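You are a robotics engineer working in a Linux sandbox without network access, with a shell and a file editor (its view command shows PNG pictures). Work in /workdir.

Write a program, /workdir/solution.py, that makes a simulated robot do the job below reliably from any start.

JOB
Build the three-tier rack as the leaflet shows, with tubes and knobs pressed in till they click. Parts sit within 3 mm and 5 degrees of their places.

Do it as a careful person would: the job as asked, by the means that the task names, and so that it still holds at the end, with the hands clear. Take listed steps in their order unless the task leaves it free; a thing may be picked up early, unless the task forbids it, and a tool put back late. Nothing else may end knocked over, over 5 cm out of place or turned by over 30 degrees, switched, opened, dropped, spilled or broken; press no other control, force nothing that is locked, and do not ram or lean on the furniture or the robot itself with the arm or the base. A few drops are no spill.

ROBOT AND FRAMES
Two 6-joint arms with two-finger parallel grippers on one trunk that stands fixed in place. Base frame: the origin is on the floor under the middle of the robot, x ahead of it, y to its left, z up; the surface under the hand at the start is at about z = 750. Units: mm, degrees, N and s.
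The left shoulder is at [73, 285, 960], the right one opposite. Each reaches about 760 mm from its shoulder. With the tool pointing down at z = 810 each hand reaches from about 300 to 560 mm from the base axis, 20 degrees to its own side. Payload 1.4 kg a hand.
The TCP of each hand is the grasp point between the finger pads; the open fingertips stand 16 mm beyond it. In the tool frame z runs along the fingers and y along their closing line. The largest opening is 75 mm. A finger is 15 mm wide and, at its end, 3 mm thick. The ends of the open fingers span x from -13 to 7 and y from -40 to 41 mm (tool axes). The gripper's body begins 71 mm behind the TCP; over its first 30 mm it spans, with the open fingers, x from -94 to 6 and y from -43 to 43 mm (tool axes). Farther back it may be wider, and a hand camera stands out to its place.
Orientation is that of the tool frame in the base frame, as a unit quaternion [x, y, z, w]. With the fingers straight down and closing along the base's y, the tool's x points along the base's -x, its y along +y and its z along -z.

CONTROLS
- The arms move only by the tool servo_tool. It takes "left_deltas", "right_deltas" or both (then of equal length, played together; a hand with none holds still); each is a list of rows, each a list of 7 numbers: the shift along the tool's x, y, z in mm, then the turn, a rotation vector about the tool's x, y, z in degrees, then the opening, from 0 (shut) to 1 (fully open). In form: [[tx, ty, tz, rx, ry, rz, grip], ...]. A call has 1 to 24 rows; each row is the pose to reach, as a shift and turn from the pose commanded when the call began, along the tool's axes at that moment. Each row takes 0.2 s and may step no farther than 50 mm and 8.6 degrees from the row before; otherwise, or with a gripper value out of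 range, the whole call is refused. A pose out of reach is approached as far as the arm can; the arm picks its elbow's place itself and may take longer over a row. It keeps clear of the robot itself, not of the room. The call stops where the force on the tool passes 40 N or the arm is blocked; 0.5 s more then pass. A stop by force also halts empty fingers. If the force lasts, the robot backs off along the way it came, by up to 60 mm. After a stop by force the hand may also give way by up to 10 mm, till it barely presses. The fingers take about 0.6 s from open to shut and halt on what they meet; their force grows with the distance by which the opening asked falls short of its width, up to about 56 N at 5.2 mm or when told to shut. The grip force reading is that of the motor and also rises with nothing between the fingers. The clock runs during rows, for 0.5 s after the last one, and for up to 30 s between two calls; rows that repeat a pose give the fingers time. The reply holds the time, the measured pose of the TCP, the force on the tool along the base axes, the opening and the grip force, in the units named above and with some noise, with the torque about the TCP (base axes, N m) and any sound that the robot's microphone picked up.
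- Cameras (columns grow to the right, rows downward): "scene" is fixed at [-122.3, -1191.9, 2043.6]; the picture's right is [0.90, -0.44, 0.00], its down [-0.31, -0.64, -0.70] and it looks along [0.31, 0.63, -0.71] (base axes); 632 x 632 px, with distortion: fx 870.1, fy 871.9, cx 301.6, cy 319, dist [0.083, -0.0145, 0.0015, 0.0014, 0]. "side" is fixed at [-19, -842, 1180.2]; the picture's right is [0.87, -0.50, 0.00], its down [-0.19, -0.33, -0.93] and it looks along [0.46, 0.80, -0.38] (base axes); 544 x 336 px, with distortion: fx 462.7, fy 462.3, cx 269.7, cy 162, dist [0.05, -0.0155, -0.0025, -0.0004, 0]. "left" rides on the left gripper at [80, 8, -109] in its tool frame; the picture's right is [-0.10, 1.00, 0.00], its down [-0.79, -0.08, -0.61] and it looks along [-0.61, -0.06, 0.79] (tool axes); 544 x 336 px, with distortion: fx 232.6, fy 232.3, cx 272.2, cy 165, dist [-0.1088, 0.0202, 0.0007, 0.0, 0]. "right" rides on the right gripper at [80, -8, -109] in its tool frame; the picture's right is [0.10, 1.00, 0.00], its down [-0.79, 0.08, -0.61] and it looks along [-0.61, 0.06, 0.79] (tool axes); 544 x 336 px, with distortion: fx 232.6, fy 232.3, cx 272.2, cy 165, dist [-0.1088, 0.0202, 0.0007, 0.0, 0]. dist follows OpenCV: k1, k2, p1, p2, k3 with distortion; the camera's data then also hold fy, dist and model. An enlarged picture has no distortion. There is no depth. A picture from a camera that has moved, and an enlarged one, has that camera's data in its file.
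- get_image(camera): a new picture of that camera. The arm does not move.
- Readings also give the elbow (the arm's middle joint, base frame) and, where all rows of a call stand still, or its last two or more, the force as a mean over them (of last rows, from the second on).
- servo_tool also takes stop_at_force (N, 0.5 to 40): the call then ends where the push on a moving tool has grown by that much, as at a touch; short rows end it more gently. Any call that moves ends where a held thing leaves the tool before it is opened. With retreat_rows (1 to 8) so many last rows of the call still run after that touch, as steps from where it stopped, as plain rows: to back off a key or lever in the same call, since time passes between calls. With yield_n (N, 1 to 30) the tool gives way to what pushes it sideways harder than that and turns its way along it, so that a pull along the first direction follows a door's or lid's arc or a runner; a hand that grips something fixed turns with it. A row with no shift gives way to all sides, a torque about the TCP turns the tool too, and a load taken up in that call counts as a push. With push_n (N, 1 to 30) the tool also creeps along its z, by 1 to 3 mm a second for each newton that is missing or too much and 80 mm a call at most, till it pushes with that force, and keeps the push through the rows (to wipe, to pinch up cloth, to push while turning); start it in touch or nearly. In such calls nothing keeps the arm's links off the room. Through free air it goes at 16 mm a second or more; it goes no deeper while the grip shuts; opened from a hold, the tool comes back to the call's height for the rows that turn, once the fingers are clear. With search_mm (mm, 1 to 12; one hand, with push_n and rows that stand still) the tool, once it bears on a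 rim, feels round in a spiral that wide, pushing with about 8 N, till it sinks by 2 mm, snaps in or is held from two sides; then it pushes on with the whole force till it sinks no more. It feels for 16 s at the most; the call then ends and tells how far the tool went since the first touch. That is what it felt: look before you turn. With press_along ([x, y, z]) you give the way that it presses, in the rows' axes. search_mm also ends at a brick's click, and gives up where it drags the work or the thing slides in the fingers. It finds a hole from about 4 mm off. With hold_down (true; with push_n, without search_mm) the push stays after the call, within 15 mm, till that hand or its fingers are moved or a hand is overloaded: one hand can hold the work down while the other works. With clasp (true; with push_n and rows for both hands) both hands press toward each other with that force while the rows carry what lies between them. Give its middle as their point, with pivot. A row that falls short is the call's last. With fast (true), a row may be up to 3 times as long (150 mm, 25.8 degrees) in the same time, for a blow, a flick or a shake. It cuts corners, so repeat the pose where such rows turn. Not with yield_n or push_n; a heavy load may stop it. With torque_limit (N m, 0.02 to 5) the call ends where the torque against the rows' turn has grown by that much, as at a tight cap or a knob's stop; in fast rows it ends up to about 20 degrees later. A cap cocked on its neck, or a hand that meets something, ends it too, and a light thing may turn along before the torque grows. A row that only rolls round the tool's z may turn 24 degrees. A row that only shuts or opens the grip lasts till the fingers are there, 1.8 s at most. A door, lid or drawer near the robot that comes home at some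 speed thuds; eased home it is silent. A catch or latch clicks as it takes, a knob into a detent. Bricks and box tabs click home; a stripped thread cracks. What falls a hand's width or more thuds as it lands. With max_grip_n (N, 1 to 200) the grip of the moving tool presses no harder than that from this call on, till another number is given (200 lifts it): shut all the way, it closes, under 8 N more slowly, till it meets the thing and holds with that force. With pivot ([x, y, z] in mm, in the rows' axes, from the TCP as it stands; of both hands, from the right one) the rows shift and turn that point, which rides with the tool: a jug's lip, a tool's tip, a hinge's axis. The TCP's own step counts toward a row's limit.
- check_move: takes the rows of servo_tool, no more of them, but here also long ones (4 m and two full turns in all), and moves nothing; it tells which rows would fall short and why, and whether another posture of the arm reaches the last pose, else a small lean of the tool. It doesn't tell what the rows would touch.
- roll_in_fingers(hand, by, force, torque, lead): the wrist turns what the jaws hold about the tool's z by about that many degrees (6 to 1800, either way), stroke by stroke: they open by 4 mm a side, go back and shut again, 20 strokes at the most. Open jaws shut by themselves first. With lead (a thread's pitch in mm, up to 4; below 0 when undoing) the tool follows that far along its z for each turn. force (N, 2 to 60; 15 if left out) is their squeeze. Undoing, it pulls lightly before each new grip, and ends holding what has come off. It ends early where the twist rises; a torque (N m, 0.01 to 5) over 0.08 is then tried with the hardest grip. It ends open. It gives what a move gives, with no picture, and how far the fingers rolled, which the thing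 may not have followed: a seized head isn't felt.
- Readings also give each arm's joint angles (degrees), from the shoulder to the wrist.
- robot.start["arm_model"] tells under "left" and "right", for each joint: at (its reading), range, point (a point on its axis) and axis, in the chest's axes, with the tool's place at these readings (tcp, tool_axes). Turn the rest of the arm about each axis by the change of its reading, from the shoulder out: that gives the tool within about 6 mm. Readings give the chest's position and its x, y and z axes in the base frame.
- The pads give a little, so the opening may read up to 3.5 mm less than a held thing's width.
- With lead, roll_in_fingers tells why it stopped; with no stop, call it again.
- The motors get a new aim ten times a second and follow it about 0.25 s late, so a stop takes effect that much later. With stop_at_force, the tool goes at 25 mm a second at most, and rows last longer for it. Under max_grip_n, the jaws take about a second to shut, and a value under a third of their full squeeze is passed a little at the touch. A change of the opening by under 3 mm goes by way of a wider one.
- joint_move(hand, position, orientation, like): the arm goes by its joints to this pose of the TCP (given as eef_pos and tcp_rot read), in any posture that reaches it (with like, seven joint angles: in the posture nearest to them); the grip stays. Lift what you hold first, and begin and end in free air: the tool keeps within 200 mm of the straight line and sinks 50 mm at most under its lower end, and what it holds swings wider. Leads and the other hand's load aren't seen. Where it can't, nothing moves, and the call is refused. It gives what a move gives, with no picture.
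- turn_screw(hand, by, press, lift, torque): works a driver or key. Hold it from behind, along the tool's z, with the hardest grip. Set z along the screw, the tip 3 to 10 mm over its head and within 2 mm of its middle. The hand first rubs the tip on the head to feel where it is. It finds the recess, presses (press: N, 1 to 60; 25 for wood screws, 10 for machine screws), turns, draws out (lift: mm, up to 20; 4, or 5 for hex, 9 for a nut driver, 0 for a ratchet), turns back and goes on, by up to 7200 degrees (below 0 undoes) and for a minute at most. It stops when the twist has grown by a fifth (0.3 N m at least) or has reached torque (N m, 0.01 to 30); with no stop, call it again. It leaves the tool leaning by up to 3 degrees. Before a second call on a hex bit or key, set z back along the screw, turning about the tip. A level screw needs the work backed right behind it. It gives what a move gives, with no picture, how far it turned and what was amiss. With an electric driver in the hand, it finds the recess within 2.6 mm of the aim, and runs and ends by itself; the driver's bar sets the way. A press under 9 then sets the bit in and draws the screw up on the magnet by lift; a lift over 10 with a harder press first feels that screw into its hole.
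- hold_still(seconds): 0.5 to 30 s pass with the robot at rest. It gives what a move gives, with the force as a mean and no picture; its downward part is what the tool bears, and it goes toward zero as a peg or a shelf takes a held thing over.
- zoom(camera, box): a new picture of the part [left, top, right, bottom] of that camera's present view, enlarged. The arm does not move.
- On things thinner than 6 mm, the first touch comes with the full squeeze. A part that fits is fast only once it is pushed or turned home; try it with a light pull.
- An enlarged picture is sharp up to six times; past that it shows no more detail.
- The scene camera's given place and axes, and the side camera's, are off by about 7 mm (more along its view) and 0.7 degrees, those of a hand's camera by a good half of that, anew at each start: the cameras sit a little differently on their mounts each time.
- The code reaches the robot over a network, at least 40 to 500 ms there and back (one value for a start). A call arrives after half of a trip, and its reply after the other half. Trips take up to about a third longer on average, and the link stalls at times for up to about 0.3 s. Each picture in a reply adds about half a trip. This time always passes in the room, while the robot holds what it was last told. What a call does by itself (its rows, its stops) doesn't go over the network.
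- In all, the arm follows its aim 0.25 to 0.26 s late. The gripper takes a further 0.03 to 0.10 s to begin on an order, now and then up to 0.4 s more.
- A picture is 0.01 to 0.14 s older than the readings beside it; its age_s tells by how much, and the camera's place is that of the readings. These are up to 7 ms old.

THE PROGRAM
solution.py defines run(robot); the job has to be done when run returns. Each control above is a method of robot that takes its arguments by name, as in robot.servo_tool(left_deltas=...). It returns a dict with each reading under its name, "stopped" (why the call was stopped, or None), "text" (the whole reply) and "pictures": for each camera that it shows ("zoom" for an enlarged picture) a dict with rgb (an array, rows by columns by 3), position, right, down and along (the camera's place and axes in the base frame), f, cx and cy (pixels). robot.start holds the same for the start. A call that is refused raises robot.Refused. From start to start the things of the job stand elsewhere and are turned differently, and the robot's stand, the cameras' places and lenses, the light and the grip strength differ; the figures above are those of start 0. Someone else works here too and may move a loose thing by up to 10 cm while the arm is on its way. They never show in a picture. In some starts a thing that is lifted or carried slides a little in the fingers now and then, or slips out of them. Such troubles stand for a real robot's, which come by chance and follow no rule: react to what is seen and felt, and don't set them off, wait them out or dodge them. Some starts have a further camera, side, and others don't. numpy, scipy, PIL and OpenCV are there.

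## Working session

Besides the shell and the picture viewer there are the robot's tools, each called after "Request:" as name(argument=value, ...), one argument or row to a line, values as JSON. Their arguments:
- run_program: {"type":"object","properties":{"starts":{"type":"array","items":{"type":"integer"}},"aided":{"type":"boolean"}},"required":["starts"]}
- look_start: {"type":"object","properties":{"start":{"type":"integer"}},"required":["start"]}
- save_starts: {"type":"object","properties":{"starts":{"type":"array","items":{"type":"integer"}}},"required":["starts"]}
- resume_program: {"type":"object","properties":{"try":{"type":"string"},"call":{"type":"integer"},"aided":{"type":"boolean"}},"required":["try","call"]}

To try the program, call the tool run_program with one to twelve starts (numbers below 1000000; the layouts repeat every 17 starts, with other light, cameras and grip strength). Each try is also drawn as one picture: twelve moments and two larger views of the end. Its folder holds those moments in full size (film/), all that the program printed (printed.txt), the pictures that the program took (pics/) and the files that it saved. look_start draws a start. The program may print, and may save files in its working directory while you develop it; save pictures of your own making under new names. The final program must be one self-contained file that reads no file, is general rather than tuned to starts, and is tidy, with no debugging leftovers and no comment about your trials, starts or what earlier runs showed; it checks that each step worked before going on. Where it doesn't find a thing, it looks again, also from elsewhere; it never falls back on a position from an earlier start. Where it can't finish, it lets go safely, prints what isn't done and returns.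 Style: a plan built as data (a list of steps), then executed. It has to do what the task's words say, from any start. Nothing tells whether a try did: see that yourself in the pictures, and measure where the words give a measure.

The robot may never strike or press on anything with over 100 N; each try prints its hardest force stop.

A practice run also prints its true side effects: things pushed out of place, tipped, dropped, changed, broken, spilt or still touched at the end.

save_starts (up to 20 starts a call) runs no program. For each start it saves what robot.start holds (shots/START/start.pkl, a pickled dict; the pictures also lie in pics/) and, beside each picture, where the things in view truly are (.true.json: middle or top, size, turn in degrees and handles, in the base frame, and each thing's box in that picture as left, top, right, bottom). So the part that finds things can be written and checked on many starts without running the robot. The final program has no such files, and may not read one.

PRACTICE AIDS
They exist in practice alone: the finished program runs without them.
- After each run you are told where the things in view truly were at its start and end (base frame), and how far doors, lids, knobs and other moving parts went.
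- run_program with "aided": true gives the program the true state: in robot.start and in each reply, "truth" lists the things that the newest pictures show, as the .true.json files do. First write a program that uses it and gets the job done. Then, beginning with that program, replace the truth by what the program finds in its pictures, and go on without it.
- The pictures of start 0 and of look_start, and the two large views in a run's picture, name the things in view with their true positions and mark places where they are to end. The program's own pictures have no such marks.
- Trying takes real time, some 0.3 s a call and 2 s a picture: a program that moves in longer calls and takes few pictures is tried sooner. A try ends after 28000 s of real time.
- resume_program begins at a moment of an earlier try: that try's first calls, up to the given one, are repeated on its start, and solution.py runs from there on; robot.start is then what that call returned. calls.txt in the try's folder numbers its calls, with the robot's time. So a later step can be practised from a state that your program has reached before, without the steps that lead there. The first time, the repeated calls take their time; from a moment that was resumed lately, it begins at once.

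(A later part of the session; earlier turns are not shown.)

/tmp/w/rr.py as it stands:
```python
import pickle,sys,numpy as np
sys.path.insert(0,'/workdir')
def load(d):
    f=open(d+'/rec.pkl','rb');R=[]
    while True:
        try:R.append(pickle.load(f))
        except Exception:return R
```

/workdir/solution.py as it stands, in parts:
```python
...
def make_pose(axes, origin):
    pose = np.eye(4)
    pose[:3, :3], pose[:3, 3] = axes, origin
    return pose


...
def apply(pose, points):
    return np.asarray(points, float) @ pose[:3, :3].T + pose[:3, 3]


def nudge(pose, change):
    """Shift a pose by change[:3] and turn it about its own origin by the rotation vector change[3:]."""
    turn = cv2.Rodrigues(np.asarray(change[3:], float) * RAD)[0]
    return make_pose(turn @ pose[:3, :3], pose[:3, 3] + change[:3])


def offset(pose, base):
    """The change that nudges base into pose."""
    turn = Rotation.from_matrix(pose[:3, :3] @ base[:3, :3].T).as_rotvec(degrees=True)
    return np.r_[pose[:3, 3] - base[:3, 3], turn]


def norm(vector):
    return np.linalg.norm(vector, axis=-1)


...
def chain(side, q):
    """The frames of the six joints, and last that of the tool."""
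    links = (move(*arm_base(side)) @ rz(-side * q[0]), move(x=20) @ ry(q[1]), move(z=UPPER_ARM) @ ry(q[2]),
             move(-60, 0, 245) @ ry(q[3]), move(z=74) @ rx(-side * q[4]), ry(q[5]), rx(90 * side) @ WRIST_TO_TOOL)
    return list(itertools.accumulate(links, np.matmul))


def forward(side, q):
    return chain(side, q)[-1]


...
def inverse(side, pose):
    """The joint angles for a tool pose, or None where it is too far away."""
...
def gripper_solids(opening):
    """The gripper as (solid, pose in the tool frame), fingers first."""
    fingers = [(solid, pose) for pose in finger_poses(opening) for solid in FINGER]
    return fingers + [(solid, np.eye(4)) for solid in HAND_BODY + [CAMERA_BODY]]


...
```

View /tmp/w/o.png

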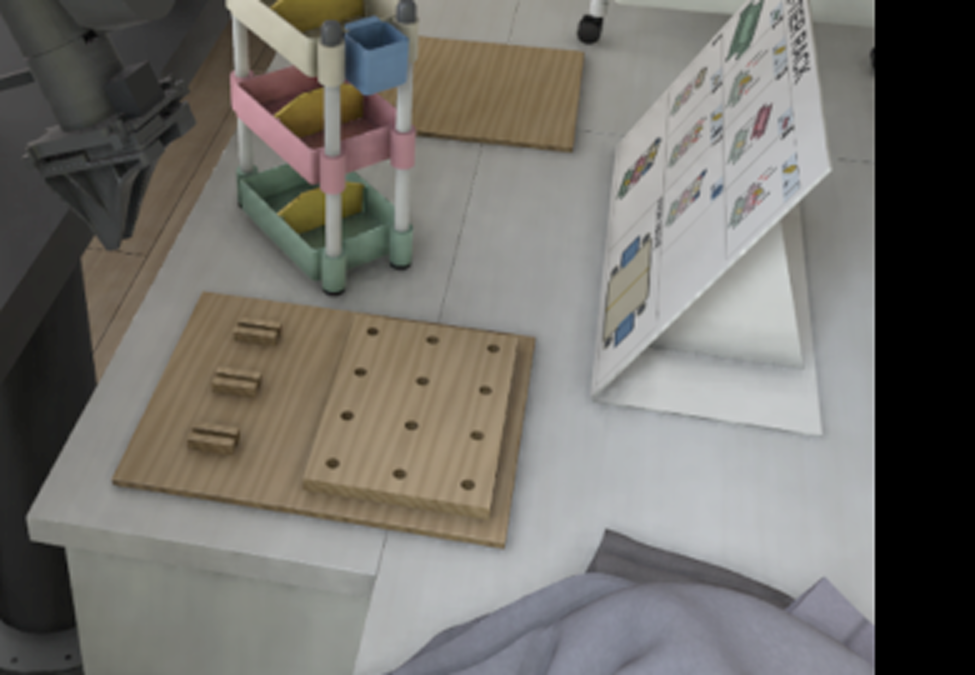

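```bash
cd /tmp/w; cat > sync.py <<'E'
from rr import *
from solution import *
import sys
for d in sys.argv[1:]:
    R=load('/workdir/runs/'+d);cmd={};n=0
    for i,(name,kw,rep) in enumerate(R):
        if name=='joint_move':cmd[kw['hand']]=make_pose(Rotation.from_quat(kw['orientation']).as_matrix(),kw['position']);bad=False
        if name=='servo_tool':
            h=list(kw)[0].split('_')[0];side=1 if h=='left' else -1;rows=np.array(kw[h+'_deltas'])
            poses=[cmd[h]@nudge(np.eye(4),r[:6]) for r in rows]
            T=make_pose(Rotation.from_quat(rep[h+'_tcp_rot']).as_matrix(),rep[h+'_eef_pos'])
            m=offset(poses[-1],T);was=cmd.get(h+'m',np.zeros(6));cmd[h+'m']=m
            extra={k:v for k,v in rep.items() if not k.startswith(('left','right','chest')) and k not in('stopped','time_s','pictures','heard')}
            if norm(m[:3]-was[:3])>22 or extra:
                n+=1
                if n<4:
                    print(d,i,h,'miss',m,extra,'q',np.delete(rep[h+'_joint angles'],2),rep['stopped'])
                    for p in poses[::-3][::-1]:print('   ',inverse(side,p),p[:3,3])
            cmd[h]=poses[-1]
E
python3 sync.py 018_start25 018_start31 018_start18 018_start21 2>&1 | cut -c1-220 | head -70
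```

```text
018_start25 145 left miss [-2.3 -2.3 -6.3 -0.1  0.7 -0.7] {} q [  44.5   24.1  104.6   29.7   95.7   14.2] None
    [ 34.   32.9  87.2  38.3  99.1  24.3] [ 443.6   52.   871.9]
    [ 42.7  23.   97.8  36.7  95.8  15.9] [ 370.1   20.8  890.5]
    [  44.7   24.9  104.8   29.    95.    13.9] [ 351.    17.4  849.4]
018_start25 221 right miss [ -2.9  -3.5 -19.9  -1.2   0.1  -0.1] {} q [ 71.5  43.8  84.7  23.6  75.4 -62.6] None
    [ 71.2  41.   81.2  31.1  74.3 -62.6] [ 221.9  198.8  852.1]
    [ 71.8  43.6  84.3  25.3  75.8 -62.4] [ 221.   199.1  820.7]
    [ 71.8  45.6  85.9  21.7  75.8 -62.4] [ 220.9  198.8  799.5]
018_start25 227 right miss [ -1.7  -2.3 -32.4  -0.   -0.3   0.6] {} q [ 71.4  41.6  80.8  29.7  75.2 -62.1] None
    [ 71.5  43.8  85.   23.4  75.3 -62.6] [ 222.8  201.8  818.1]
018_start31 134 right miss [ -4.3  -9.4 -24.5  -2.9   1.2  -0.1] {} q [ 63.1  54.2  63.4  36.2  64.6 -56.6] None
    [ 63.1  52.2  56.7  47.   65.1 -57.3] [ 278.8  212.8  869.7]
    [ 63.2  54.7  62.1  40.1  65.  -56.6] [ 276.   210.1  824.6]
    [ 63.2  56.3  64.3  36.5  65.  -56.6] [ 276.   210.   803.2]
018_start31 139 right miss [ 2.8 -0.9 -2.3 -0.6 -0.4  0.1] {} q [ 62.8  54.   57.9  49.9  66.9 -57.1] None
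    [ 62.6  57.2  63.8  41.3  67.4 -57.6] [ 279.2  187.4  790.4]
    [ 62.6  55.5  60.1  46.8  67.4 -57.6] [ 279.9  189.   820.3]
    [ 62.6  54.8  56.8  50.7  67.4 -57.6] [ 280.3  189.9  840.2]
018_start31 143 right miss [ -2.8  -9.7 -25.4  -2.9   0.6  -0.4] {} q [ 64.9  48.1  74.3  35.5  62.8 -54.5] None
    [ 64.9  45.4  69.6  44.3  63.6 -54.3] [ 240.5  184.8  863.3]
    [ 64.9  48.5  73.8  38.3  63.6 -54.2] [ 238.7  181.5  820.6]
    [ 64.9  50.3  75.6  34.8  63.6 -54.2] [ 238.7  181.2  799.9]
018_start18 104 right miss [  0.1  -5.4 -15.   -1.2   0.3  -0.2] {} q [58.9 61.3 59.4 22.2 92.4 -0.7] None
    [58.7 61.3 58.4 23.7 92.7 -0.9] [ 380.   209.7  798.6]
    [58.7 62.  59.8 22.4 92.6 -0.9] [ 377.9  206.2  785. ]
    [58.7 62.6 60.1 21.5 92.6 -0.9] [ 377.8  206.1  779.2]
018_start18 138 left miss [ 0.3 -2.  -2.4 -0.5 -0.  -0.2] {} q [-44.1  32.3 107.   18.8 118.7  50.7] None
    [-44.1  32.5 107.1  18.8 118.3  50.8] [ 333.4  632.3  804.6]
018_start18 164 left miss [ -9.6   3.5 -21.    1.1   2.4   0.3] {} q [29.1 58.2 62.7 17.5 87.5 -6.3] None
    [29.2 55.7 59.4 26.  87.6 -5.9] [ 584.5    3.9  844.8]
    [29.2 57.8 62.5 20.8 87.6 -5.8] [ 584.2    3.8  814.6]
    [29.3 59.5 63.9 17.6 87.6 -5.8] [ 583.9    3.7  794.5]
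018_start21 256 right miss [-16.3 -12.3 -22.3  -3.4   4.3  -0. ] {} q [ 37.   35.3  88.2  35.7  92.4   0.6] None
    [ 37.1  36.7  89.   36.4  92.7   0.8] [418.  -37.9 835.6]
    [ 37.   37.5  89.3  37.9  92.5   0.7] [410.4 -44.1 827.6]
018_start21 257 right miss [-1.2  0.5 -0.9 -0.2  0.1  0.1] {} q [ 36.8  35.3  88.1  35.6  92.4   0.6] None
    [ 37.   35.3  88.2  35.7  92.4   0.6] [426.6 -31.8 849.9]
018_start21 313 right miss [-0.7 -0.4 -0.9  0.   0.2 -0. ] {} q [ 35.   19.9 110.5  28.2  91.8  -1.1] None
    [ 35.   20.  110.5  28.3  91.7  -1.1] [375.7 -86.2 854.8]
```

```bash
cd /tmp/w; cat > sync2.py <<'E'
from rr import *
from solution import *
import sys
d,a,b=sys.argv[1],int(sys.argv[2]),int(sys.argv[3])
R=load('/workdir/runs/'+d);cmd={}
for i,(name,kw,rep) in enumerate(R):
    if name=='joint_move':cmd[kw['hand']]=make_pose(Rotation.from_quat(kw['orientation']).as_matrix(),kw['position'])
    if name=='servo_tool':
        h=list(kw)[0].split('_')[0];side=1 if h=='left' else -1;rows=np.array(kw[h+'_deltas'])
        poses=[cmd[h]@nudge(np.eye(4),r[:6]) for r in rows];cmd[h]=poses[-1]
        if a<=i<=b:print(i,h,len(rows),rep['time_s'],'cmd',cmd[h][:3,3],inverse(side,cmd[h]),'at',rep[h+'_eef_pos'],np.delete(rep[h+'_joint angles'],2),'F',rep[h+'_force'],rep[h+'_opening'],rep['stopped'])
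    elif a<=i<=b:print(i,name)
E
python3 sync2.py 018_start25 219 231;  python3 sync2.py 018_start18 618 626; grep -v ' fit' /workdir/runs/018_start18/log.txt | grep -B8 -A1 '^\[626 ' | cut -c1-200
```

```text
219 right 2 315.4 cmd [ 227.3  197.4  878.6] [ 68.3  38.6  79.8  34.   67.1 -63.7] at [227.8, 197.8, 875.0] [ 68.1  39.5  79.   34.5  66.5 -64. ] F [2.0, 4.7, 0.8] 20.0 None
220 zoom
221 right 8 318.2 cmd [ 220.9  198.8  799.5] [ 71.8  45.6  85.9  21.7  75.8 -62.4] at [223.8, 202.3, 819.4] [ 71.5  43.8  84.7  23.6  75.4 -62.6] F [1.4, 2.3, 1.3] 20.0 None
222 right 2 319.0 cmd [ 220.2  196.5  787.3] [ 71.8  46.8  86.7  20.2  75.8 -62.4] at [223.8, 202.1, 819.1] [ 71.5  43.8  84.7  23.7  75.4 -62.6] F [0.6, 0.3, 1.9] 20.0 None
223 right 2 319.8 cmd [ 219.4  194.2  775.5] [ 71.8  47.9  87.5  18.7  75.8 -62.4] at [223.7, 202.1, 819.0] [ 71.5  43.8  84.7  23.7  75.4 -62.6] F [1.1, 0.6, 2.2] 20.0 None
224 right 2 320.5 cmd [ 218.9  191.9  764.1] [ 71.8  49.   88.3  17.2  75.8 -63.1] at [223.7, 202.0, 819.0] [ 71.5  43.8  84.7  23.7  75.4 -62.6] F [0.2, 0.2, 1.9] 20.0 None
225 zoom
226 right 2 322.9 cmd [ 218.9  191.9  764.1] [ 71.8  49.   88.3  17.2  75.8 -63.1] at [222.8, 201.8, 818.1] [ 71.5  43.8  85.   23.4  75.3 -62.6] F [0.7, 0.8, 4.4] 1.7 None
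227 right 3 324.1 cmd [ 222.8  201.8  818.1] [ 71.5  43.8  85.   23.4  75.3 -62.6] at [224.5, 204.1, 850.5] [ 71.4  41.6  80.8  29.7  75.2 -62.1] F [0.0, 2.6, -2.2] 1.4 None
228 right 8 326.3 cmd [ 222.2  204.3  855.3] [ 71.8  41.4  80.   31.3  75.7 -62.9] at [224.4, 204.3, 887.3] [ 71.6  39.9  74.9  38.   75.6 -62.1] F [0.4, -1.1, -2.6] 1.4 None
229 zoom
230 right 17 330.6 cmd [ 449.2   14.6  921.3] [  43.    45.7   54.7   60.3  106.6   17.4] at [447.3, 17.4, 964.4] [  43.    46.7   43.    70.   105.6   17.4] F [-6.6, -5.5, -4.2] 1.4 None
231 right 11 333.4 cmd [523.3 -89.5 876.3] [  30.5   46.5   64.8   51.4  120.3   52.5] at [520.2, -86.6, 909.4] [  30.5   46.1   57.5   59.6  119.    52.8] F [5.3, 3.4, 0.5] 1.4 None
618 right 8 952.8 cmd [ 290.  -156.3  793.5] [ 43.    5.2 152.9  -5.2 116.7  36.1] at [291.5, -154.9, 833.7] [ 42.6  -4.  148.7   7.9 116.1  35.7] F [0.5, -0.3, 1.3] 21.6 None
619 right 2 953.7 cmd [ 284.9 -161.8  760.9] [ 43.   13.7 156.7 -17.7 116.9  36.1] at [291.5, -155.0, 833.6] [ 42.6  -4.  148.7   7.9 116.1  35.7] F [0.1, -0.6, 1.3] 21.6 None
620 right 2 954.7 cmd [ 275.5 -171.2  733.3] [ 43.   22.2 160.4 -30.3 117.1  36.3] at [291.4, -155.0, 833.6] [ 42.6  -4.  148.7   7.9 116.1  35.7] F [0.7, 0.0, 2.0] 21.6 None
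621 right 2 955.6 cmd [ 262.9 -183.6  711.7] [ 43.   30.7 164.2 -42.9 117.3  36.4] at [291.3, -155.0, 833.5] [ 42.6  -4.  148.7   7.9 116.1  35.7] F [0.7, -0.8, 1.8] 21.6 None
622 zoom
623 right 2 957.5 cmd [ 262.9 -183.6  711.7] [ 43.   30.7 164.2 -42.9 117.3  36.4] at [291.3, -155.4, 833.2] [ 42.8  -3.9 148.7   7.9 116.5  36.1] F [0.6, -0.6, 2.1] 0.1 None
624 right 2 958.8 cmd [ 262.9 -183.6  711.7] [ 43.   30.7 164.2 -42.9 117.3  36.4] at [291.9, -155.0, 833.2] [ 42.7  -3.9 148.8   7.6 116.5  36.1] F [0.3, 0.5, 2.0] 21.9 None
625 right 8 961.2 cmd [ 292.8 -155.9  758.8] [ 43.   15.7 156.1 -20.9 117.3  36.4] at [319.6, -129.0, 875.2] [ 42.8  -2.7 136.4  17.8 116.6  36.1] F [-0.9, -2.9, -1.1] 21.9 None
626 right 4 962.8 cmd [ 295.7 -152.2  859.8] [ 42.8  -7.7 144.7  15.  116.6  34.9] at [326.1, -125.2, 971.9] [ 42.5  -6.4 115.8  43.9 116.1  34.5] F [-1.3, -0.9, -2.9] 21.9 None
[613 942s] PICK divider at [ 292.9 -147.6  780.2] right cost 4.8 pick [ 288.2 -147.7  794.6] hd 2 lean 37 place [  358.2    87.1  1023.8] hd 60 lean 37 seat
[614 946s] travel left [  293.7   363.4  1003.1] hd 15 lean 26 miss [-0.4  0.7 -2.1]
[615 949s] travel right [ 288.5 -147.1  861.1] hd 2 lean 37 miss [-0.4 -0.6 -1.5]
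[616 951s] grip right 22 21.6 miss [-0.9  0.1 -1.4 -0.3  0.7  0.5]
[623 958s] grip right 0 0.1 miss [  0.7   0.6 -36.1   0.3  -0.2   0.2]
[624 959s] grip right 22 21.9 miss [  0.1   0.3 -36.1   0.1  -0.    0.3]
[625 961s] TROUBLE Trouble('the fingers did not close on the divider') fill_seat|carry_out|pick
[625 961s] PICK divider at [ 294.9 -145.4  779.9] right cost 6.5 pick [ 290.1 -145.4  794.3] hd 2 lean 37 place [  358.2    87.1  1023.8] hd 60 lean 37 seat
[626 963s] travel right [ 322.9 -115.5  971. ] hd 3 lean 36 miss [ -32.8  -29.9 -111.7]
[627 964s] grip right 22 21.9 miss [ -32.9  -29.7 -111.9    1.1   -0.8   -0.5]
```

```bash
cd /workdir; grep -l check_move *.py runs/*/solution.py 2>/dev/null | head; grep -h -i -m3 "fall\|short" runs/00[0-4]*/printed.txt | cut -c1-400 | head -8; cd /tmp/w; cat > blocked.py <<'E'
from rr import *
from solution import *
import sys,glob
for d in sorted(glob.glob('/workdir/runs/018_*')):
    R=load(d);cmd={};was={}
    for i,(name,kw,rep) in enumerate(R):
        if name=='joint_move':cmd[kw['hand']]=make_pose(Rotation.from_quat(kw['orientation']).as_matrix(),kw['position']);was[kw['hand']]=0
        if name=='servo_tool':
            h=list(kw)[0].split('_')[0];side=1 if h=='left' else -1;rows=np.array(kw[h+'_deltas'])
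            cmd[h]=cmd[h]@nudge(np.eye(4),rows[-1][:6]);q=np.delete(rep[h+'_joint angles'],2);T=forward(side,q)
            m=offset(cmd[h],T)
            if norm(m[:3])>13 and was[h]<9 and len(rows)!=5:
                f=chain(side,q);pts=apply(T,np.vstack([apply(p,s.corners) for s,p in gripper_solids(20)]))
                print(d[-7:],i,h,len(rows),'miss',m[:3],'F',rep[h+'_force'],'q',q,'tcp',T[:3,3],'wrist',f[3][:3,3],f[4][:3,3],'minx',pts[pts[:,0].argmin()])
            was[h]=norm(m[:3])
E
python3 blocked.py
```

```text
runs/003_start13/solution.py
runs/004_start13/solution.py
{'stopped': None, 'text': 'left hand would fall short: row 2 (row 2: joint 4 at its end (1 is at the shoulder); short by 456.0 mm and 0.0 degrees; no clear posture reaches the last pose from here)', 'left hand would fall short': 'row 2 (row 2: joint 4 at its end (1 is at the shoulder); short by 456.0 mm and 0.0 degrees; no clear posture reaches the last pose from here)', 'pictures': {}}
start18 103 right 2 miss [  7.3   5.7  15.1] F [-0.8, -0.4, -0.9] q [58.9 60.6 59.2 24.5 92.4 -0.6] tcp [ 374.6  207.2  799.2] wrist [  314.4   121.6  1019.9] [ 336.7  158.6  959.8] minx [ 266.1   79.7  835.1]
start18 107 right 8 miss [  3.6   2.1  15.7] F [-1.8, -2.8, -1.9] q [58.7 57.6 52.9 33.2 92.7 -1. ] tcp [ 379.1  208.3  852.3] wrist [  316.3   121.6  1071.9] [  339.1   159.   1012.2] minx [ 270.    80.7  886.3]
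start18 117 left 8 miss [ 6.1 -4.7 13.8] F [0.1, 0.6, -3.6] q [  22.3   28.6   99.2   33.4  102.8   31.4] tcp [ 453.1  154.4  848.6] wrist [  408.6   157.   1089. ] [  430.6   148.   1019. ] minx [ 298.7  146.1  922.2]
start18 132 left 8 miss [ -3.5  -7.3 -13.3] F [0.1, 1.2, 5.4] q [-44.2  32.5 107.   18.8 119.3  50.9] tcp [ 330.8  635.4  806. ] wrist [  322.8   555.6  1035.3] [ 342.4  574.6  966.6] minx [ 279.1  666.   911.4]
start18 150 left 8 miss [  4.5   1.5  13.2] F [0.1, -0.4, -2.4] q [ 21.7  45.9  78.6   9.7  62.4 -31. ] tcp [ 582.9   30.6  865.7] wrist [  473.9   135.3  1054.4] [  523.2   115.7  1002.8] minx [ 464.7  146.3  992.8]
start18 155 left 8 miss [ -8.7   3.6 -21.6] F [0.3, 0.9, 2.6] q [ 27.   63.6  49.3  34.   77.4 -24.4] tcp [ 589.     9.7  814.2] wrist [  510.4    70.5  1037.3] [ 546.4   52.2  975.3] minx [ 471.6  128.7  851.5]
start18 167 left 2 miss [ 4.9 -4.3 11.6] F [-4.0, 3.1, -1.8] q [29.1 59.1 63.8 18.4 87.5 -6. ] tcp [ 583.8    5.4  797.9] wrist [  483.6    64.2  1012.9] [ 524.1   41.7  955.1] minx [ 433.4   82.8  825.2]
start18 171 left 8 miss [ 2.9 -3.1 16.6] F [-5.0, 4.0, -2.1] q [29.1 55.4 57.2 30.  87.6 -5.6] tcp [ 581.     7.   853.6] wrist [  485.1    63.4  1071.2] [  524.4    41.5  1012.4] minx [ 430.8   83.1  884.8]
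start18 177 left 7 miss [ -4.3   2.6 -13.2] F [2.3, -1.1, 3.7] q [ 24.1  58.2  65.2  23.1  68.7 -34. ] tcp [ 576.7   27.8  795.8] wrist [  499.9   103.2  1014.3] [ 537.2   86.5  952.6] minx [ 478.5  118.3  956.1]
start18 221 right 2 miss [  3.9   2.5  13.4] F [-2.2, -1.2, -2.6] q [50.6 43.9 73.9 42.9 87.3 -9.5] tcp [ 368.2   76.1  847.7] wrist [  344.2    46.   1089. ] [  359.7    64.9  1019.2] minx [274.1 -41.5 929.2]
start18 387 left 8 miss [  8.6   4.3  16.4] F [-2.2, -0.8, -3.1] q [-13.8  41.6  78.1  42.5  83.8 -22.2] tcp [ 519.4  411.4  846.1] wrist [  485.2   404.4  1088.1] [  507.1   409.8  1017.7] minx [ 369.6  410.6  929.1]
start18 618 right 8 miss [ -1.5  -1.1 -39.8] F [0.5, -0.3, 1.3] q [ 42.6  -4.  148.7   7.9 116.1  35.7] tcp [ 291.5 -155.2  833.3] wrist [ 201.4 -170.  1058.1] [ 226.5 -146.9  992.4] minx [ 124.8 -175.1  867.3]
start19 128 left 8 miss [ 7.  -0.2 15.3] F [-3.0, 0.1, -3.4] q [ 7.5 41.3 79.6 37.8 85.5 -8.9] tcp [ 537.1  230.9  844.3] wrist [  491.6   243.2  1084. ] [  518.2   239.7  1015.1] minx [ 385.7  255.6  920.4]
start19 214 right 2 miss [  5.9   3.2  12.9] F [-1.6, 0.0, -2.7] q [54.6 34.8 88.2 30.7 86.6 -9.5] tcp [ 333.9   89.9  858.9] wrist [  296.8    33.2  1093.7] [  315.8    60.   1027.3] minx [244.3 -42.1 921.3]
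start19 245 right 1 miss [ 3.9 -0.5 12.7] F [5.7, 6.2, 1.1] q [45.6 45.5 60.8 46.2 87.3 -8.6] tcp [ 431.8   81.5  900.5] wrist [  382.     28.9  1133.9] [  406.     53.3  1068.2] minx [319.5 -33.4 959.7]
start19 253 right 4 miss [  3.2   0.7  14.9] F [-0.5, -0.9, -3.3] q [45.3 45.3 60.9 46.6 87.1 -8.4] tcp [ 432.    78.7  901.2] wrist [  383.3    26.7  1135. ] [  407.1    50.8  1069.1] minx [319.3 -35.4 961.3]
start19 297 right 2 miss [  3.9   1.4  15.9] F [-0.6, -0.5, -2.9] q [65.  36.8 78.  33.3 87.2 -8.5] tcp [ 276.5  168.2  896. ] wrist [  239.9    85.8  1123.1] [  256.4   121.3  1060.3] minx [  204.5    80.6  1071.1]
start19 332 right 2 miss [  3.7   0.5  14.1] F [0.1, 1.0, -3.0] q [ 43.   29.9  88.   36.6  86.5 -11.1] tcp [ 395.8   15.5  891.6] wrist [ 349.8  -29.8 1127.2] [ 373.1   -8.1 1060.5] minx [284.6 -97.7 956. ]
start19 358 right 8 miss [  2.2   2.9  13.8] F [0.2, -1.1, -1.8] q [21.6 39.4 72.2 38.  91.1 -2. ] tcp [ 546.2 -112.6  900.1] wrist [ 466.7 -139.  1129.6] [ 501.5 -125.2 1065.8] minx [ 387.7 -152.2  951.4]
start19 403 left 8 miss [  8.8   1.1  20.7] F [4.3, 1.1, -3.2] q [-10.9  56.7  52.7  48.8  84.9  -8.1] tcp [ 592.3  393.7  841. ] wrist [  542.8   393.   1080.2] [  569.8   398.2  1011.4] minx [ 439.1  414.9  914.5]
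start19 530 right 8 miss [  3.    0.1  12.8] F [-3.1, -0.1, -3.5] q [14.6 35.8 78.7 35.1 88.  -8.4] tcp [ 550.2 -173.   897.7] wrist [ 468.6 -193.6 1127.1] [ 504.9 -184.1 1063.3] minx [ 391.5 -212.4  948.7]
start19 718 left 8 miss [ 1.9 -2.6 14.4] F [-3.1, 3.4, -3.1] q [57.4 51.3 61.6 35.3 85.2 -2.5] tcp [ 353.8 -181.7  858. ] wrist [ 316.  -100.2 1085. ] [ 337.  -133.1 1022.1] minx [259.2 -47.4 906.4]
start19 824 left 8 miss [  4.    1.6  12.7] F [-6.3, 1.4, -2.8] q [ 19.   60.9  46.6  51.4  55.1 -56.3] tcp [ 571.    55.2  847.3] wrist [  535.    136.4  1071.9] [  560.2   127.8  1002.9] minx [  514.9   176.6  1007.3]
start19 854 right 8 miss [  4.2   1.5  16.4] F [-0.6, 0.6, -3.0] q [ 31.9  41.3  82.1  16.5  79.8 -16.2] tcp [ 521.1    7.5  862.9] wrist [ 426.6  -71.8 1073.6] [ 467.1  -46.6 1017. ] minx [ 396.  -107.8  882.8]
start21 144 left 8 miss [ 5.8 -7.8 17.9] F [-1.0, 0.4, -3.9] q [ 36.3  43.3  75.4  44.1  76.5 -35.8] tcp [ 440.4    3.4  845.6] wrist [  418.5    36.7  1087.1] [  436.1    23.7  1016.4] minx [ 377.6  143.5  921.6]
start21 149 left 2 miss [ 7.5 -8.9 12.7] F [-0.2, 0.6, -3.3] q [  56.    27.7  115.    15.7   92.9    7.7] tcp [278.4 -19.3 795.7] wrist [  249.5    19.   1035.2] [264.8  -3.6 966.4] minx [ 159.4   77.9  871.3]
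start21 174 right 8 miss [ 3.7 -0.1 13.5] F [-0.7, -0.9, -1.6] q [ 45.9  48.6  67.   34.   85.2 -12.7] tcp [ 439.4   97.7  853.7] wrist [  383.5    33.9  1082.8] [  409.6    60.8  1019. ] minx [335.2 -28.6 903.9]
start21 326 left 8 miss [ 8.5 -2.4 16.9] F [-3.8, 0.4, -3.7] q [ 3.9 43.6 75.7 40.1 88.8 -4.7] tcp [ 547.5  266.9  843.2] wrist [  504.    269.7  1083.6] [  530.    268.   1014.3] minx [ 395.2  266.2  921.6]
start21 337 left 2 miss [ 5.1 -3.6 12.9] F [-0.4, 0.9, -5.3] q [  54.4   14.3  100.    43.4   91.     5.3] tcp [282.5 -12.8 930.7] wrist [  254.     29.1  1169.7] [  270.3     6.2  1101.2] minx [  166.3    88.5  1005.3]
start21 373 right 7 miss [ -7.5  -7.2 -15.7] F [2.0, 2.3, 5.1] q [ 48.   20.8  88.2  46.3  93.1   1.9] tcp [ 350.2   11.   947.2] wrist [ 304.2  -28.8 1183.8] [ 324.9   -5.8 1116.5] minx [ 222.1  -81.1 1013.8]
start21 714 right 8 miss [ -2.8  -2.3 -26.1] F [-1.2, 0.8, 2.7] q [  39.7    4.9  142.9    7.3  110.7   34.2] tcp [ 306.8 -141.4  816.2] wrist [ 232.3 -157.  1047.7] [ 256.2 -137.1  980.6] minx [ 143.8 -118.2  863.2]
start21 750 right 13 miss [-15.6  33.2 -10.1] F [1.8, 0.0, -1.9] q [  35.5   30.6  110.8    4.9  115.9   31.5] tcp [458.6 -79.5 818. ] wrist [ 348.3  -94.4 1033.2] [381.7 -70.5 971.6] minx [287.1 -85.4 867.7]
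start21 753 right 10 miss [-43.4 -13.  -92.2] F [-1.2, -0.1, 2.8] q [ 35.1  41.4 113.7 -19.8 117.8  31.7] tcp [492.6 -65.7 769.9] wrist [348.1 -97.5 961.1] [390.7 -67.6 908.5] minx [315.  -69.5 789.1]
start21 756 right 10 miss [ -49.6  -28.3 -120.1] F [0.0, 0.5, -1.1] q [ 35.8  43.5 116.1 -30.9 119.8  31. ] tcp [501.5 -59.2 769.8] wrist [338.5 -99.1 942.8] [385.3 -65.4 896.5] minx [322.9 -62.1 769.7]
start21 759 right 10 miss [ -47.3  -35.  -113.1] F [0.0, -0.4, 1.8] q [ 36.   43.4 117.6 -34.9 117.7  29.9] tcp [500.5 -51.5 772.5] wrist [ 333.4 -101.4  939.7] [381.7 -66.3 896.1] minx [322.2 -62.  767.9]
start21 762 right 10 miss [ -48.1  -35.3 -110. ] F [0.1, -1.4, 2.0] q [ 36.   43.2 119.  -38.6 115.2  28.6] tcp [499.6 -44.6 776.2] wrist [ 329.2 -104.4  937.5] [379.1 -68.2 896.6] minx [322.1 -24.1 774.9]
start21 765 right 10 miss [ -48.6  -34.5 -106.7] F [-0.8, -0.4, 2.1] q [ 35.9  43.  120.3 -42.1 112.8  27.6] tcp [499.  -38.6 780.5] wrist [ 325.6 -107.7  935.7] [376.9 -70.6 897.3] minx [320.9 -25.5 775.6]
start21 768 right 10 miss [ -48.1  -33.7 -105.9] F [-0.2, -1.6, 1.6] q [ 35.9  42.7 122.5 -47.3 110.8  26.8] tcp [497.1 -33.6 787.1] wrist [ 318.9 -112.6  932.5] [371.9 -74.2 897.8] minx [316.1 -38.2 890.6]
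start23 195 left 8 miss [ 4.8 -3.8 17.7] F [-0.5, -0.3, -3.9] q [ 24.4  54.8  55.7  49.6  84.  -22.8] tcp [ 542.6   80.6  842. ] wrist [  502.8    99.1  1082.6] [  525.7    88.7  1013. ] minx [ 422.2  174.4  919.6]
start23 208 left 7 miss [-11.3   6.  -22.6] F [1.4, -0.4, 5.4] q [  9.1  48.1  76.3  36.3  77.  -43.6] tcp [ 555.2  212.7  807.7] wrist [  506.9   228.4  1047.4] [ 531.   224.6  977.6] minx [ 442.3  320.2  878.7]
start23 239 left 8 miss [ 0.5 -4.2 13.1] F [0.2, 1.2, -2.1] q [34.3 48.8 63.3 41.3 92.3 -1.8] tcp [ 507.7    4.4  862.9] wrist [  446.8    36.2  1097.3] [  474.2    17.5  1031.1] minx [ 363.4   73.2  924.4]
start23 273 left 8 miss [-0.5 -4.9 13.4] F [0.0, 1.6, -2.0] q [ 42.8  48.5  66.4  39.   71.5 -39.4] tcp [438.7 -86.5 855.2] wrist [ 401.3  -16.1 1086.2] [ 425.2  -38.2 1019.7] minx [  382.5    12.1  1030.1]
start23 289 right 2 miss [ 10.1   0.8   9. ] F [1.1, -0.9, -1.2] q [ -1.6  39.6  94.4  40.1  78.9 -61.6] tcp [ 470.2 -317.4  790.9] wrist [ 466.  -311.3 1036.4] [ 473.6 -311.6  962.8] minx [ 382.5 -426.2  889.9]
start23 294 right 8 miss [ 6.1 -2.1 11.5] F [0.5, 1.2, -1.0] q [ -2.   33.5  88.4  52.1  78.4 -61.7] tcp [ 469.8 -318.8  856.1] wrist [ 465.2 -314.1 1101.6] [ 472.9 -314.4 1028. ] minx [ 381.4 -428.1  954. ]
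start23 330 right 2 miss [  8.2   2.6  10.6] F [0.4, 1.7, -2.4] q [49.9 29.  98.4 30.9 83.5 -9.6] tcp [ 326.6   34.4  850.7] wrist [ 304.2  -10.  1089.8] [  321.8    10.9  1021. ] minx [235.5 -90.  925.3]
start23 342 right 7 miss [  1.4  -2.4 -18. ] F [1.6, 0.9, 8.6] q [51.1 30.5 99.9 27.1 85.5 -8.1] tcp [ 325.4   39.9  835.7] wrist [ 298.3   -4.7 1074.4] [  316.1    17.3  1006. ] minx [230.6 -82.6 908.7]
start23 375 right 8 miss [ 7.  -1.6 12.4] F [-0.8, 0.5, -2.6] q [ 22.3  38.5  72.4  48.   90.4   2.6] tcp [ 503.9 -117.   895.2] wrist [ 462.1 -135.1 1135.3] [ 486.8 -125.  1066.2] minx [ 354.2 -147.1  972.9]
start23 410 right 8 miss [ 6.1 -1.4 12.1] F [1.5, 0.6, -2.0] q [15.6 34.4 79.3 45.4 88.1 -4.1] tcp [ 504.7 -173.4  894.1] wrist [ 462.2 -187.7 1134.3] [ 487.6 -180.6 1065.2] minx [ 355.2 -204.1  972. ]
start23 422 right 2 miss [  6.9   0.9  11.3] F [-3.2, -3.6, -2.1] q [61.7 34.1 80.6 43.8 84.6 -7.7] tcp [ 270.9  112.4  891.4] wrist [  257.1    66.   1130.7] [  269.9    89.9  1061.9] minx [201.9 -24.9 967.1]
start23 426 right 2 miss [  5.    3.2  12.3] F [-1.9, -1.6, -2.2] q [61.3 33.7 81.6 43.  84.6 -8.1] tcp [ 273.5  109.7  889.9] wrist [  258.6    62.8  1129.2] [  271.8    86.8  1060.4] minx [204.1 -27.7 965.1]
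start23 450 right 2 miss [ 9.5 -0.9 11.8] F [6.4, 2.5, -1.5] q [13.9 51.9 64.8 42.5 87.9 -4.8] tcp [ 562.2 -173.2  826.2] wrist [ 519.7 -186.2 1066.4] [ 545.2 -179.9  997.2] minx [ 412.3 -201.2  904.2]
start23 454 right 8 miss [ 5.5 -2.9 14.2] F [-0.3, 0.2, -2.1] q [13.8 50.1 54.  55.4 87.7 -5. ] tcp [ 562.2 -173.7  887.4] wrist [ 521.1 -186.8 1127.8] [ 546.2 -180.6 1058.5] minx [ 412.9 -202.2  966.2]
start23 472 right 2 miss [ 7.2 -0.3 11.5] F [-1.2, 0.8, -3.0] q [ 38.3  25.5  96.2  38.3  90.6   7. ] tcp [383.3 -40.1 879.8] wrist [ 353.2  -68.4 1120.6] [ 373.1  -52.7 1051.1] minx [ 245.2 -100.8  961. ]
start23 501 right 8 miss [ 5.5 -3.3 13. ] F [-0.2, -0.4, -2.3] q [  9.3  32.1  83.5  43.4  93.2   8.8] tcp [ 507.2 -229.4  891.9] wrist [ 461.8 -234.2 1131.9] [ 488.  -229.9 1062.8] minx [ 355.9 -252.5  968.8]
start23 544 left 8 miss [  6.3   4.8  14.9] F [-2.0, -0.7, -2.8] q [-11.6  40.   81.4  52.7 111.8  67.3] tcp [ 484.4  411.7  841.9] wrist [  481.3   386.5  1085.8] [  488.7   388.   1012.2] minx [ 437.   374.   934.6]
start23 555 left 2 miss [ 2.5 -1.3 12.8] F [-0.5, -1.0, -3.6] q [36.  18.2 96.  43.3 90.5 -1.7] tcp [ 386.7   66.   926.3] wrist [  343.6    94.   1165.1] [  366.5    77.3  1096.7] minx [ 250.4  139.4  999.5]
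start23 559 left 2 miss [ 3.5 -1.4 13.9] F [-0.3, -0.6, -3.1] q [36.4 18.4 95.4 44.3 90.6 -1.4] tcp [ 384.    64.6  927.2] wrist [  343.1    91.3  1166.5] [  365.3    74.9  1097.9] minx [  248.5   137.8  1002.1]
start23 571 left 2 miss [ 4.1 -1.6 12.8] F [1.2, -2.9, -2.9] q [36.3 18.1 95.8 44.  90.5 -1.5] tcp [ 383.9   65.3  927.4] wrist [  342.3    92.6  1166.5] [  364.8    76.1  1098. ] minx [  248.2   138.8  1001.7]
start23 667 right 8 miss [ 5.2 -2.1 14.3] F [-2.8, 1.3, -2.0] q [  8.5  41.2  70.5  43.   93.4   7.4] tcp [ 562.  -229.2  887.9] wrist [ 498.8 -234.4 1123.8] [ 530.1 -229.7 1056.9] minx [ 405.3 -207.3  953.5]
start23 709 right 8 miss [  5.4   0.3  12.1] F [-0.6, -0.1, -1.7] q [  5.2  23.9  97.6  31.9  90.6 -17.6] tcp [ 496.8 -275.4  891. ] wrist [ 425.7 -266.7 1124.5] [ 458.7 -263.7 1058.3] minx [ 339.1 -300.7  952.9]
start23 744 right 2 miss [ 9.4 -1.6 11. ] F [-0.7, -0.4, -0.5] q [  1.6  46.9  73.5  38.3  90.3   1.7] tcp [ 560.5 -285.6  828.3] wrist [ 514.3 -287.3 1068.2] [ 541.1 -286.6  999.2] minx [ 409.2 -308.8  905. ]
start23 748 right 8 miss [ 5.6 -1.7 14.8] F [-1.1, 0.4, -2.2] q [  1.6  44.1  63.9  51.   90.3   1.7] tcp [ 560.1 -285.6  890.8] wrist [ 515.1 -287.3 1130.9] [ 541.6 -286.5 1061.9] minx [ 409.2 -308.8  968.4]
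start24 427 right 8 miss [  7.6   5.2  16.4] F [-2.2, -1.2, -3.6] q [ 24.7  51.7  59.9  62.1  97.8  49.7] tcp [487.5 -91.6 844.2] wrist [ 493.4 -100.7 1089.2] [ 500.8  -97.3 1015.7] minx [357.4 -54.7 949.3]
start24 454 left 7 miss [ -3.6   2.3 -12.9] F [0.1, -0.8, 3.1] q [ 60.8  49.4  77.7  31.3  89.7   0.5] tcp [ 302.6 -136.7  792.3] wrist [ 280.5  -94.6 1031.9] [ 293.8 -118.4  963.1] minx [208.3 -15.8 868.5]
start24 524 right 2 miss [  5.3   1.4  15.2] F [-0.9, -0.3, -2.1] q [ 38.1  40.1  72.3  48.   90.    8.6] tcp [ 432.9    0.8  883.1] wrist [ 405.8  -28.9 1124. ] [ 425.3  -13.5 1054.3] minx [294.7 -57.2 966. ]
start24 654 left 8 miss [ 5.5 -4.  14. ] F [-0.6, 0.8, -3.0] q [ 13.6  39.6  81.3  57.   78.  -76.5] tcp [ 477.8  206.4  843.3] wrist [  477.3   199.   1089.1] [  479.9   198.4  1015.1] minx [ 433.3  127.9  924.3]
start24 701 right 7 miss [ -6.2  -8.9 -14.7] F [2.8, 2.4, 5.7] q [ 46.7  22.3  86.6  47.6  82.3 -11.4] tcp [ 343.3   20.5  944.4] wrist [ 314.7  -29.7 1181.7] [ 335.    -8.2 1113.8] minx [ 248.6 -104.4 1013.5]
start25 142 left 8 miss [ 5.9 -5.1 16.3] F [0.0, 0.4, -2.5] q [  29.5   39.5   81.8   39.9  101.7   28.6] tcp [ 475.1   80.2  847. ] wrist [  432.9    89.   1087.7] [  453.6    77.3  1017.6] minx [ 322.5   98.9  922.3]
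start25 156 left 8 miss [ -5.6   7.9 -21. ] F [0.4, -0.5, 2.6] q [ 43.4  57.3  62.3  27.   82.5 -12.5] tcp [ 473.8 -108.2  809.7] wrist [ 412.3  -33.1 1033.8] [441.9 -61.1 972. ] minx [ 366.5   18.8  850.7]
start25 159 left 2 miss [ 5.8 -4.5 10.8] F [-1.4, 1.6, -1.3] q [ 43.4  58.8  62.2  28.3  82.1 -12.7] tcp [ 466.8 -102.9  793.7] wrist [ 413.6  -34.4 1022. ] [441.1 -60.4 958.4] minx [ 361.9   23.5  842.3]
start25 163 left 8 miss [ 3.6 -2.4 15. ] F [-1.7, 2.0, -3.1] q [ 43.3  55.3  55.1  39.7  82.1 -12.7] tcp [ 465.8 -100.6  851.6] wrist [ 414.9  -34.4 1081.1] [ 441.7  -59.7 1017. ] minx [ 361.2   25.1  902.5]
start25 185 right 8 miss [ -2.5  -6.  -14.2] F [0.8, 0.6, 0.1] q [ 65.8  46.4  82.2  22.1  71.7 -43. ] tcp [ 255.7  193.3  809.9] wrist [  240.4   101.4  1036.1] [ 255.2  134.4  971.6] minx [ 185.1  213.4  906.4]
start25 190 right 8 miss [-2.6  3.8 13. ] F [0.6, -0.9, -2.2] q [ 65.7  42.2  75.9  34.3  71.8 -43.2] tcp [ 254.8  188.2  864.3] wrist [  241.8   102.6  1093.1] [  255.9   133.8  1027.5] minx [ 185.1  211.   960.9]
start25 203 right 8 miss [ -4.2  -5.5 -13.3] F [-0.1, -2.2, 0.8] q [ 65.3  50.5  73.4  33.9  60.4 -70.3] tcp [ 242.5  207.3  814.1] wrist [  252.4   118.4  1041.1] [ 264.1  143.8  972.6] minx [ 167.7  187.1  907.4]
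start25 206 right 2 miss [  3.9   6.   12. ] F [-1.7, -0.2, -1.5] q [ 65.   51.   74.1  34.1  60.5 -70.2] tcp [ 242.9  200.7  805.5] wrist [  254.5   117.   1034.4] [ 265.6  140.8  965.2] minx [ 168.9  183.3  900. ]
start25 221 right 8 miss [ -2.8  -3.7 -19.7] F [1.4, 2.3, 1.3] q [ 71.5  43.8  84.7  23.6  75.4 -62.6] tcp [ 223.8  202.5  819.2] wrist [  197.    109.5  1045. ] [ 208.   142.3  979.6] minx [ 131.1  194.   897. ]
start25 256 left 8 miss [ 2.6 -3.2 13.1] F [0.1, 1.3, -1.5] q [ 57.1  52.4  57.5  49.4  96.8  17.1] tcp [ 351.3 -137.7  854.1] wrist [ 320.7 -103.  1094.1] [ 334.9 -124.9 1024.9] minx [218.3 -60.7 929.8]
start28 125 right 8 miss [  0.4   4.7  16.3] F [-1.0, -1.7, -2.8] q [33.6 47.7 65.3 49.2 89.5 -9.3] tcp [476.6 -30.  855.1] wrist [ 446.7  -43.1 1097.2] [ 465.5  -30.6 1026.7] minx [ 351.1 -109.4  940.4]
start28 154 left 8 miss [ -8.4  -3.5 -10.1] F [-1.3, -1.4, 3.1] q [-16.6  21.6 127.8  -5.   88.1  -1.9] tcp [ 442.2  409.7  804.2] wrist [  341.3   383.9  1025.1] [ 382.6  396.2  965. ] minx [ 275.9  392.4  841. ]
start28 163 left 8 miss [-10.1  -4.4 -12.4] F [-0.1, 0.1, 5.0] q [-15.9  23.  124.9  -3.6  90.6   1.8] tcp [ 453.   412.3  806.5] wrist [  352.5   383.3  1027.4] [ 394.1  395.2  967.3] minx [ 288.   384.2  843.1]
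start28 182 left 8 miss [-1.3 -4.3 13.4] F [-1.0, 1.2, -2.4] q [ 46.6  53.7  57.7  32.3  81.4 -10.1] tcp [ 452.6 -140.3  864. ] wrist [ 391.7  -50.8 1082.8] [ 421.8  -82.6 1023.1] minx [349.4  -7.7 897. ]
start28 370 left 8 miss [  4.9   2.   14.8] F [2.0, -0.3, -1.6] q [ 13.2  47.9  66.3  51.1  91.7  12.5] tcp [ 529.6  185.1  847.8] wrist [  511.7   194.1  1091.3] [  530.    189.8  1019.7] minx [ 387.9  166.4  942. ]
start28 689 left 8 miss [ 2.6 -3.4 13.9] F [0.5, 1.3, -2.5] q [ 25.4  60.4  47.7  37.7  91.6   4.4] tcp [ 602.4   43.8  847.9] wrist [  512.6    85.1  1071.3] [  550.2    67.2  1010.1] minx [ 440.7   81.8  889.4]
start31 119 left 8 miss [ 5.9 -5.  17.5] F [1.7, -0.8, -3.8] q [ 24.1  45.2  73.2  42.9  97.4  22.1] tcp [ 509.4  104.5  840.9] wrist [  472.    115.7  1082.3] [  493.7   106.   1012.2] minx [ 359.4   84.3  921.2]
start31 134 right 7 miss [ -4.9  -9.6 -24.9] F [-1.8, -3.7, 5.4] q [ 63.1  54.2  63.4  36.2  64.6 -56.6] tcp [ 280.8  219.6  828.1] wrist [  276.7   127.2  1054.1] [ 291.5  156.3  987.7] minx [ 207.1  221.6  924.3]
start31 143 right 8 miss [ -2.6  -9.7 -25.4] F [0.4, 1.2, 5.8] q [ 64.9  48.1  74.3  35.5  62.8 -54.5] tcp [ 241.2  191.   825.3] wrist [  253.2   112.5  1055.7] [ 265.   137.7  987.1] minx [ 175.   198.   926.6]
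start31 203 right 8 miss [ -2.4  -2.3 -23. ] F [-2.0, -2.5, 10.5] q [ 53.2  17.1 124.5  39.3  62.6 -96.3] tcp [208.2 -38.9 815.8] wrist [ 237.8  -62.3 1057.6] [237.1 -63.3 983.6] minx [136.1 -51.8 912.4]
start32 128 left 8 miss [ 6.1 -4.7 18.8] F [-0.9, 0.9, -3.4] q [ 16.1  50.1  63.6  43.5  98.3  18.6] tcp [ 568.   163.9  847.9] wrist [  512.5   169.4  1085.8] [  540.1   161.4  1017.6] minx [ 411.7  175.3  917.1]
start32 184 right 7 miss [ -7.   -5.6 -16.4] F [-0.1, -2.0, 4.9] q [ 44.8  30.7 100.6  24.6  89.2  -2. ] tcp [ 369.1    8.1  833.1] wrist [ 328.5  -33.3 1070.4] [ 350.   -12.  1002.8] minx [246.5 -89.4 902.4]
start32 226 right 2 miss [  5.    2.4  14. ] F [-0.9, -0.1, -2.0] q [54.6 35.3 79.2 41.9 88.8 -2.4] tcp [ 334.6   89.2  890.7] wrist [  303.5    42.7  1128.5] [  320.7    66.8  1060.6] minx [232.  -28.3 961.4]
start32 230 right 2 miss [  3.3   2.1  12.6] F [-0.7, 0.4, -3.8] q [54.5 35.1 79.4 41.5 88.8 -2.4] tcp [ 335.8   89.5  891.6] wrist [  303.7    41.6  1129. ] [  321.2    66.1  1061.4] minx [232.7 -28.3 961.2]
start32 234 right 2 miss [  4.    2.6  14.1] F [-1.4, -0.6, -3.1] q [54.5 35.5 78.8 42.3 88.9 -2.6] tcp [ 335.7   88.5  890.8] wrist [  304.6    43.   1128.8] [  321.7    66.9  1060.9] minx [233.1 -28.7 962. ]
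start32 319 right 8 miss [ 3.2 -1.  12.6] F [-0.8, 0.8, -2.6] q [  8.5  44.3  63.5  50.3  85.8 -13.1] tcp [ 560.1 -223.   892. ] wrist [ 511.  -232.6 1131.2] [ 538.3 -228.5 1062.5] minx [ 409.6 -258.1  965.9]
start32 351 left 8 miss [  7.5   1.8  17.1] F [-1.0, -0.1, -2.9] q [-1.7 40.8 80.  35.3 92.6  5. ] tcp [ 550.6  318.3  848.5] wrist [  493.5   312.9  1085.9] [  523.4   313.8  1018.3] minx [ 394.2  320.9  918.2]
start32 362 left 2 miss [ 5.7 -2.6 13.5] F [2.6, -3.4, -2.2] q [ 53.9  16.1  96.4  42.4  92.1   7.6] tcp [298.9 -27.1 939.1] wrist [  261.8    23.2  1175.3] [ 280.3   -2.1 1108.3] minx [  175.2    70.6  1006.2]
start32 669 right 8 miss [ 4.6 -1.1 14.4] F [-1.8, 0.3, -2.0] q [ 22.4  55.8  55.2  42.3  81.9 -18. ] tcp [573.3 -77.7 842.9] wrist [ 511.7 -113.8 1076.6] [ 542.5 -101.1 1010.5] minx [ 439.  -166.3  901.7]
start33 186 left 8 miss [ 3.4 -5.5 12.6] F [-0.5, 0.9, -2.9] q [ 48.6  31.5  94.   45.9  79.2 -47.6] tcp [ 324.6    1.   846.5] wrist [  319.4     5.8  1091.7] [ 326.7   -2.5 1018.5] minx [271.7 -69.6 929.7]
start33 200 right 7 miss [ -6.  -14.1 -22.1] F [0.8, 0.6, 3.2] q [ 63.2  52.   68.2  35.1  91.7   5.9] tcp [ 299.6  173.5  814.5] wrist [  271.9   119.5  1051.2] [ 285.8  147.1  983.9] minx [ 196.7   54.6  882.5]
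start33 261 right 7 miss [ -6.4  -5.5 -16. ] F [-1.3, -1.3, 5.5] q [  45.    30.5  100.8   25.7   90.6    3.7] tcp [ 364.1    5.6  832.5] wrist [ 327.   -33.  1070.8] [ 347.5  -12.5 1002.7] minx [234.4 -79.4 905.2]
start33 384 right 8 miss [ 1.8 -1.4 13.2] F [-1.3, 0.0, -2.1] q [  9.4  46.2  61.   52.1  94.6  11.8] tcp [ 561.  -221.5  887.4] wrist [ 516.1 -224.5 1127.6] [ 541.9 -220.2 1058.4] minx [ 408.7 -235.8  964.6]
start33 421 left 8 miss [ 7.9 -0.1 18.8] F [-1.0, -0.4, -4.0] q [ -2.4  53.2  57.7  52.5  84.7 -11.2] tcp [ 568.8  314.5  844.1] wrist [  541.3   320.2  1086.8] [  562.4   321.1  1015.9] minx [ 421.9  319.4  932. ]
start33 432 left 2 miss [ 6.2 -4.7 14.3] F [-0.9, -0.1, -3.7] q [ 52.4  16.7  97.3  43.4  90.8   8.9] tcp [298.3 -16.7 929.4] wrist [  269.9    27.4  1168. ] [  287.3     4.9  1099.7] minx [  174.5    75.1  1004.2]
start33 531 right 8 miss [ 3.1 -1.5 12.9] F [2.3, 0.8, -0.3] q [  2.7  43.7  65.3  49.8  92.3   5.9] tcp [ 559.2 -278.6  887.9] wrist [ 513.1 -278.6 1127.8] [ 539.8 -277.4 1058.8] minx [ 406.7 -292.   964.7]
start33 745 right 8 miss [  3.6   3.6  14.1] F [-5.5, -1.7, -1.5] q [16.2 55.2 56.2 36.3 89.  -0.4] tcp [ 614.3 -136.3  850.5] wrist [ 527.5 -164.2 1077.1] [ 565.4 -153.2 1014.6] minx [ 451.7 -162.7  897.3]
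start33 821 right 8 miss [ 2.6 -4.1 14.4] F [-0.7, 0.7, -1.6] q [  1.7  64.9  41.2  34.8  92.7   4.9] tcp [ 688.5 -285.4  847.6] wrist [ 570.9 -284.8 1061.7] [ 617.5 -283.5 1004.3] minx [ 519.1 -295.2  903.5]
```

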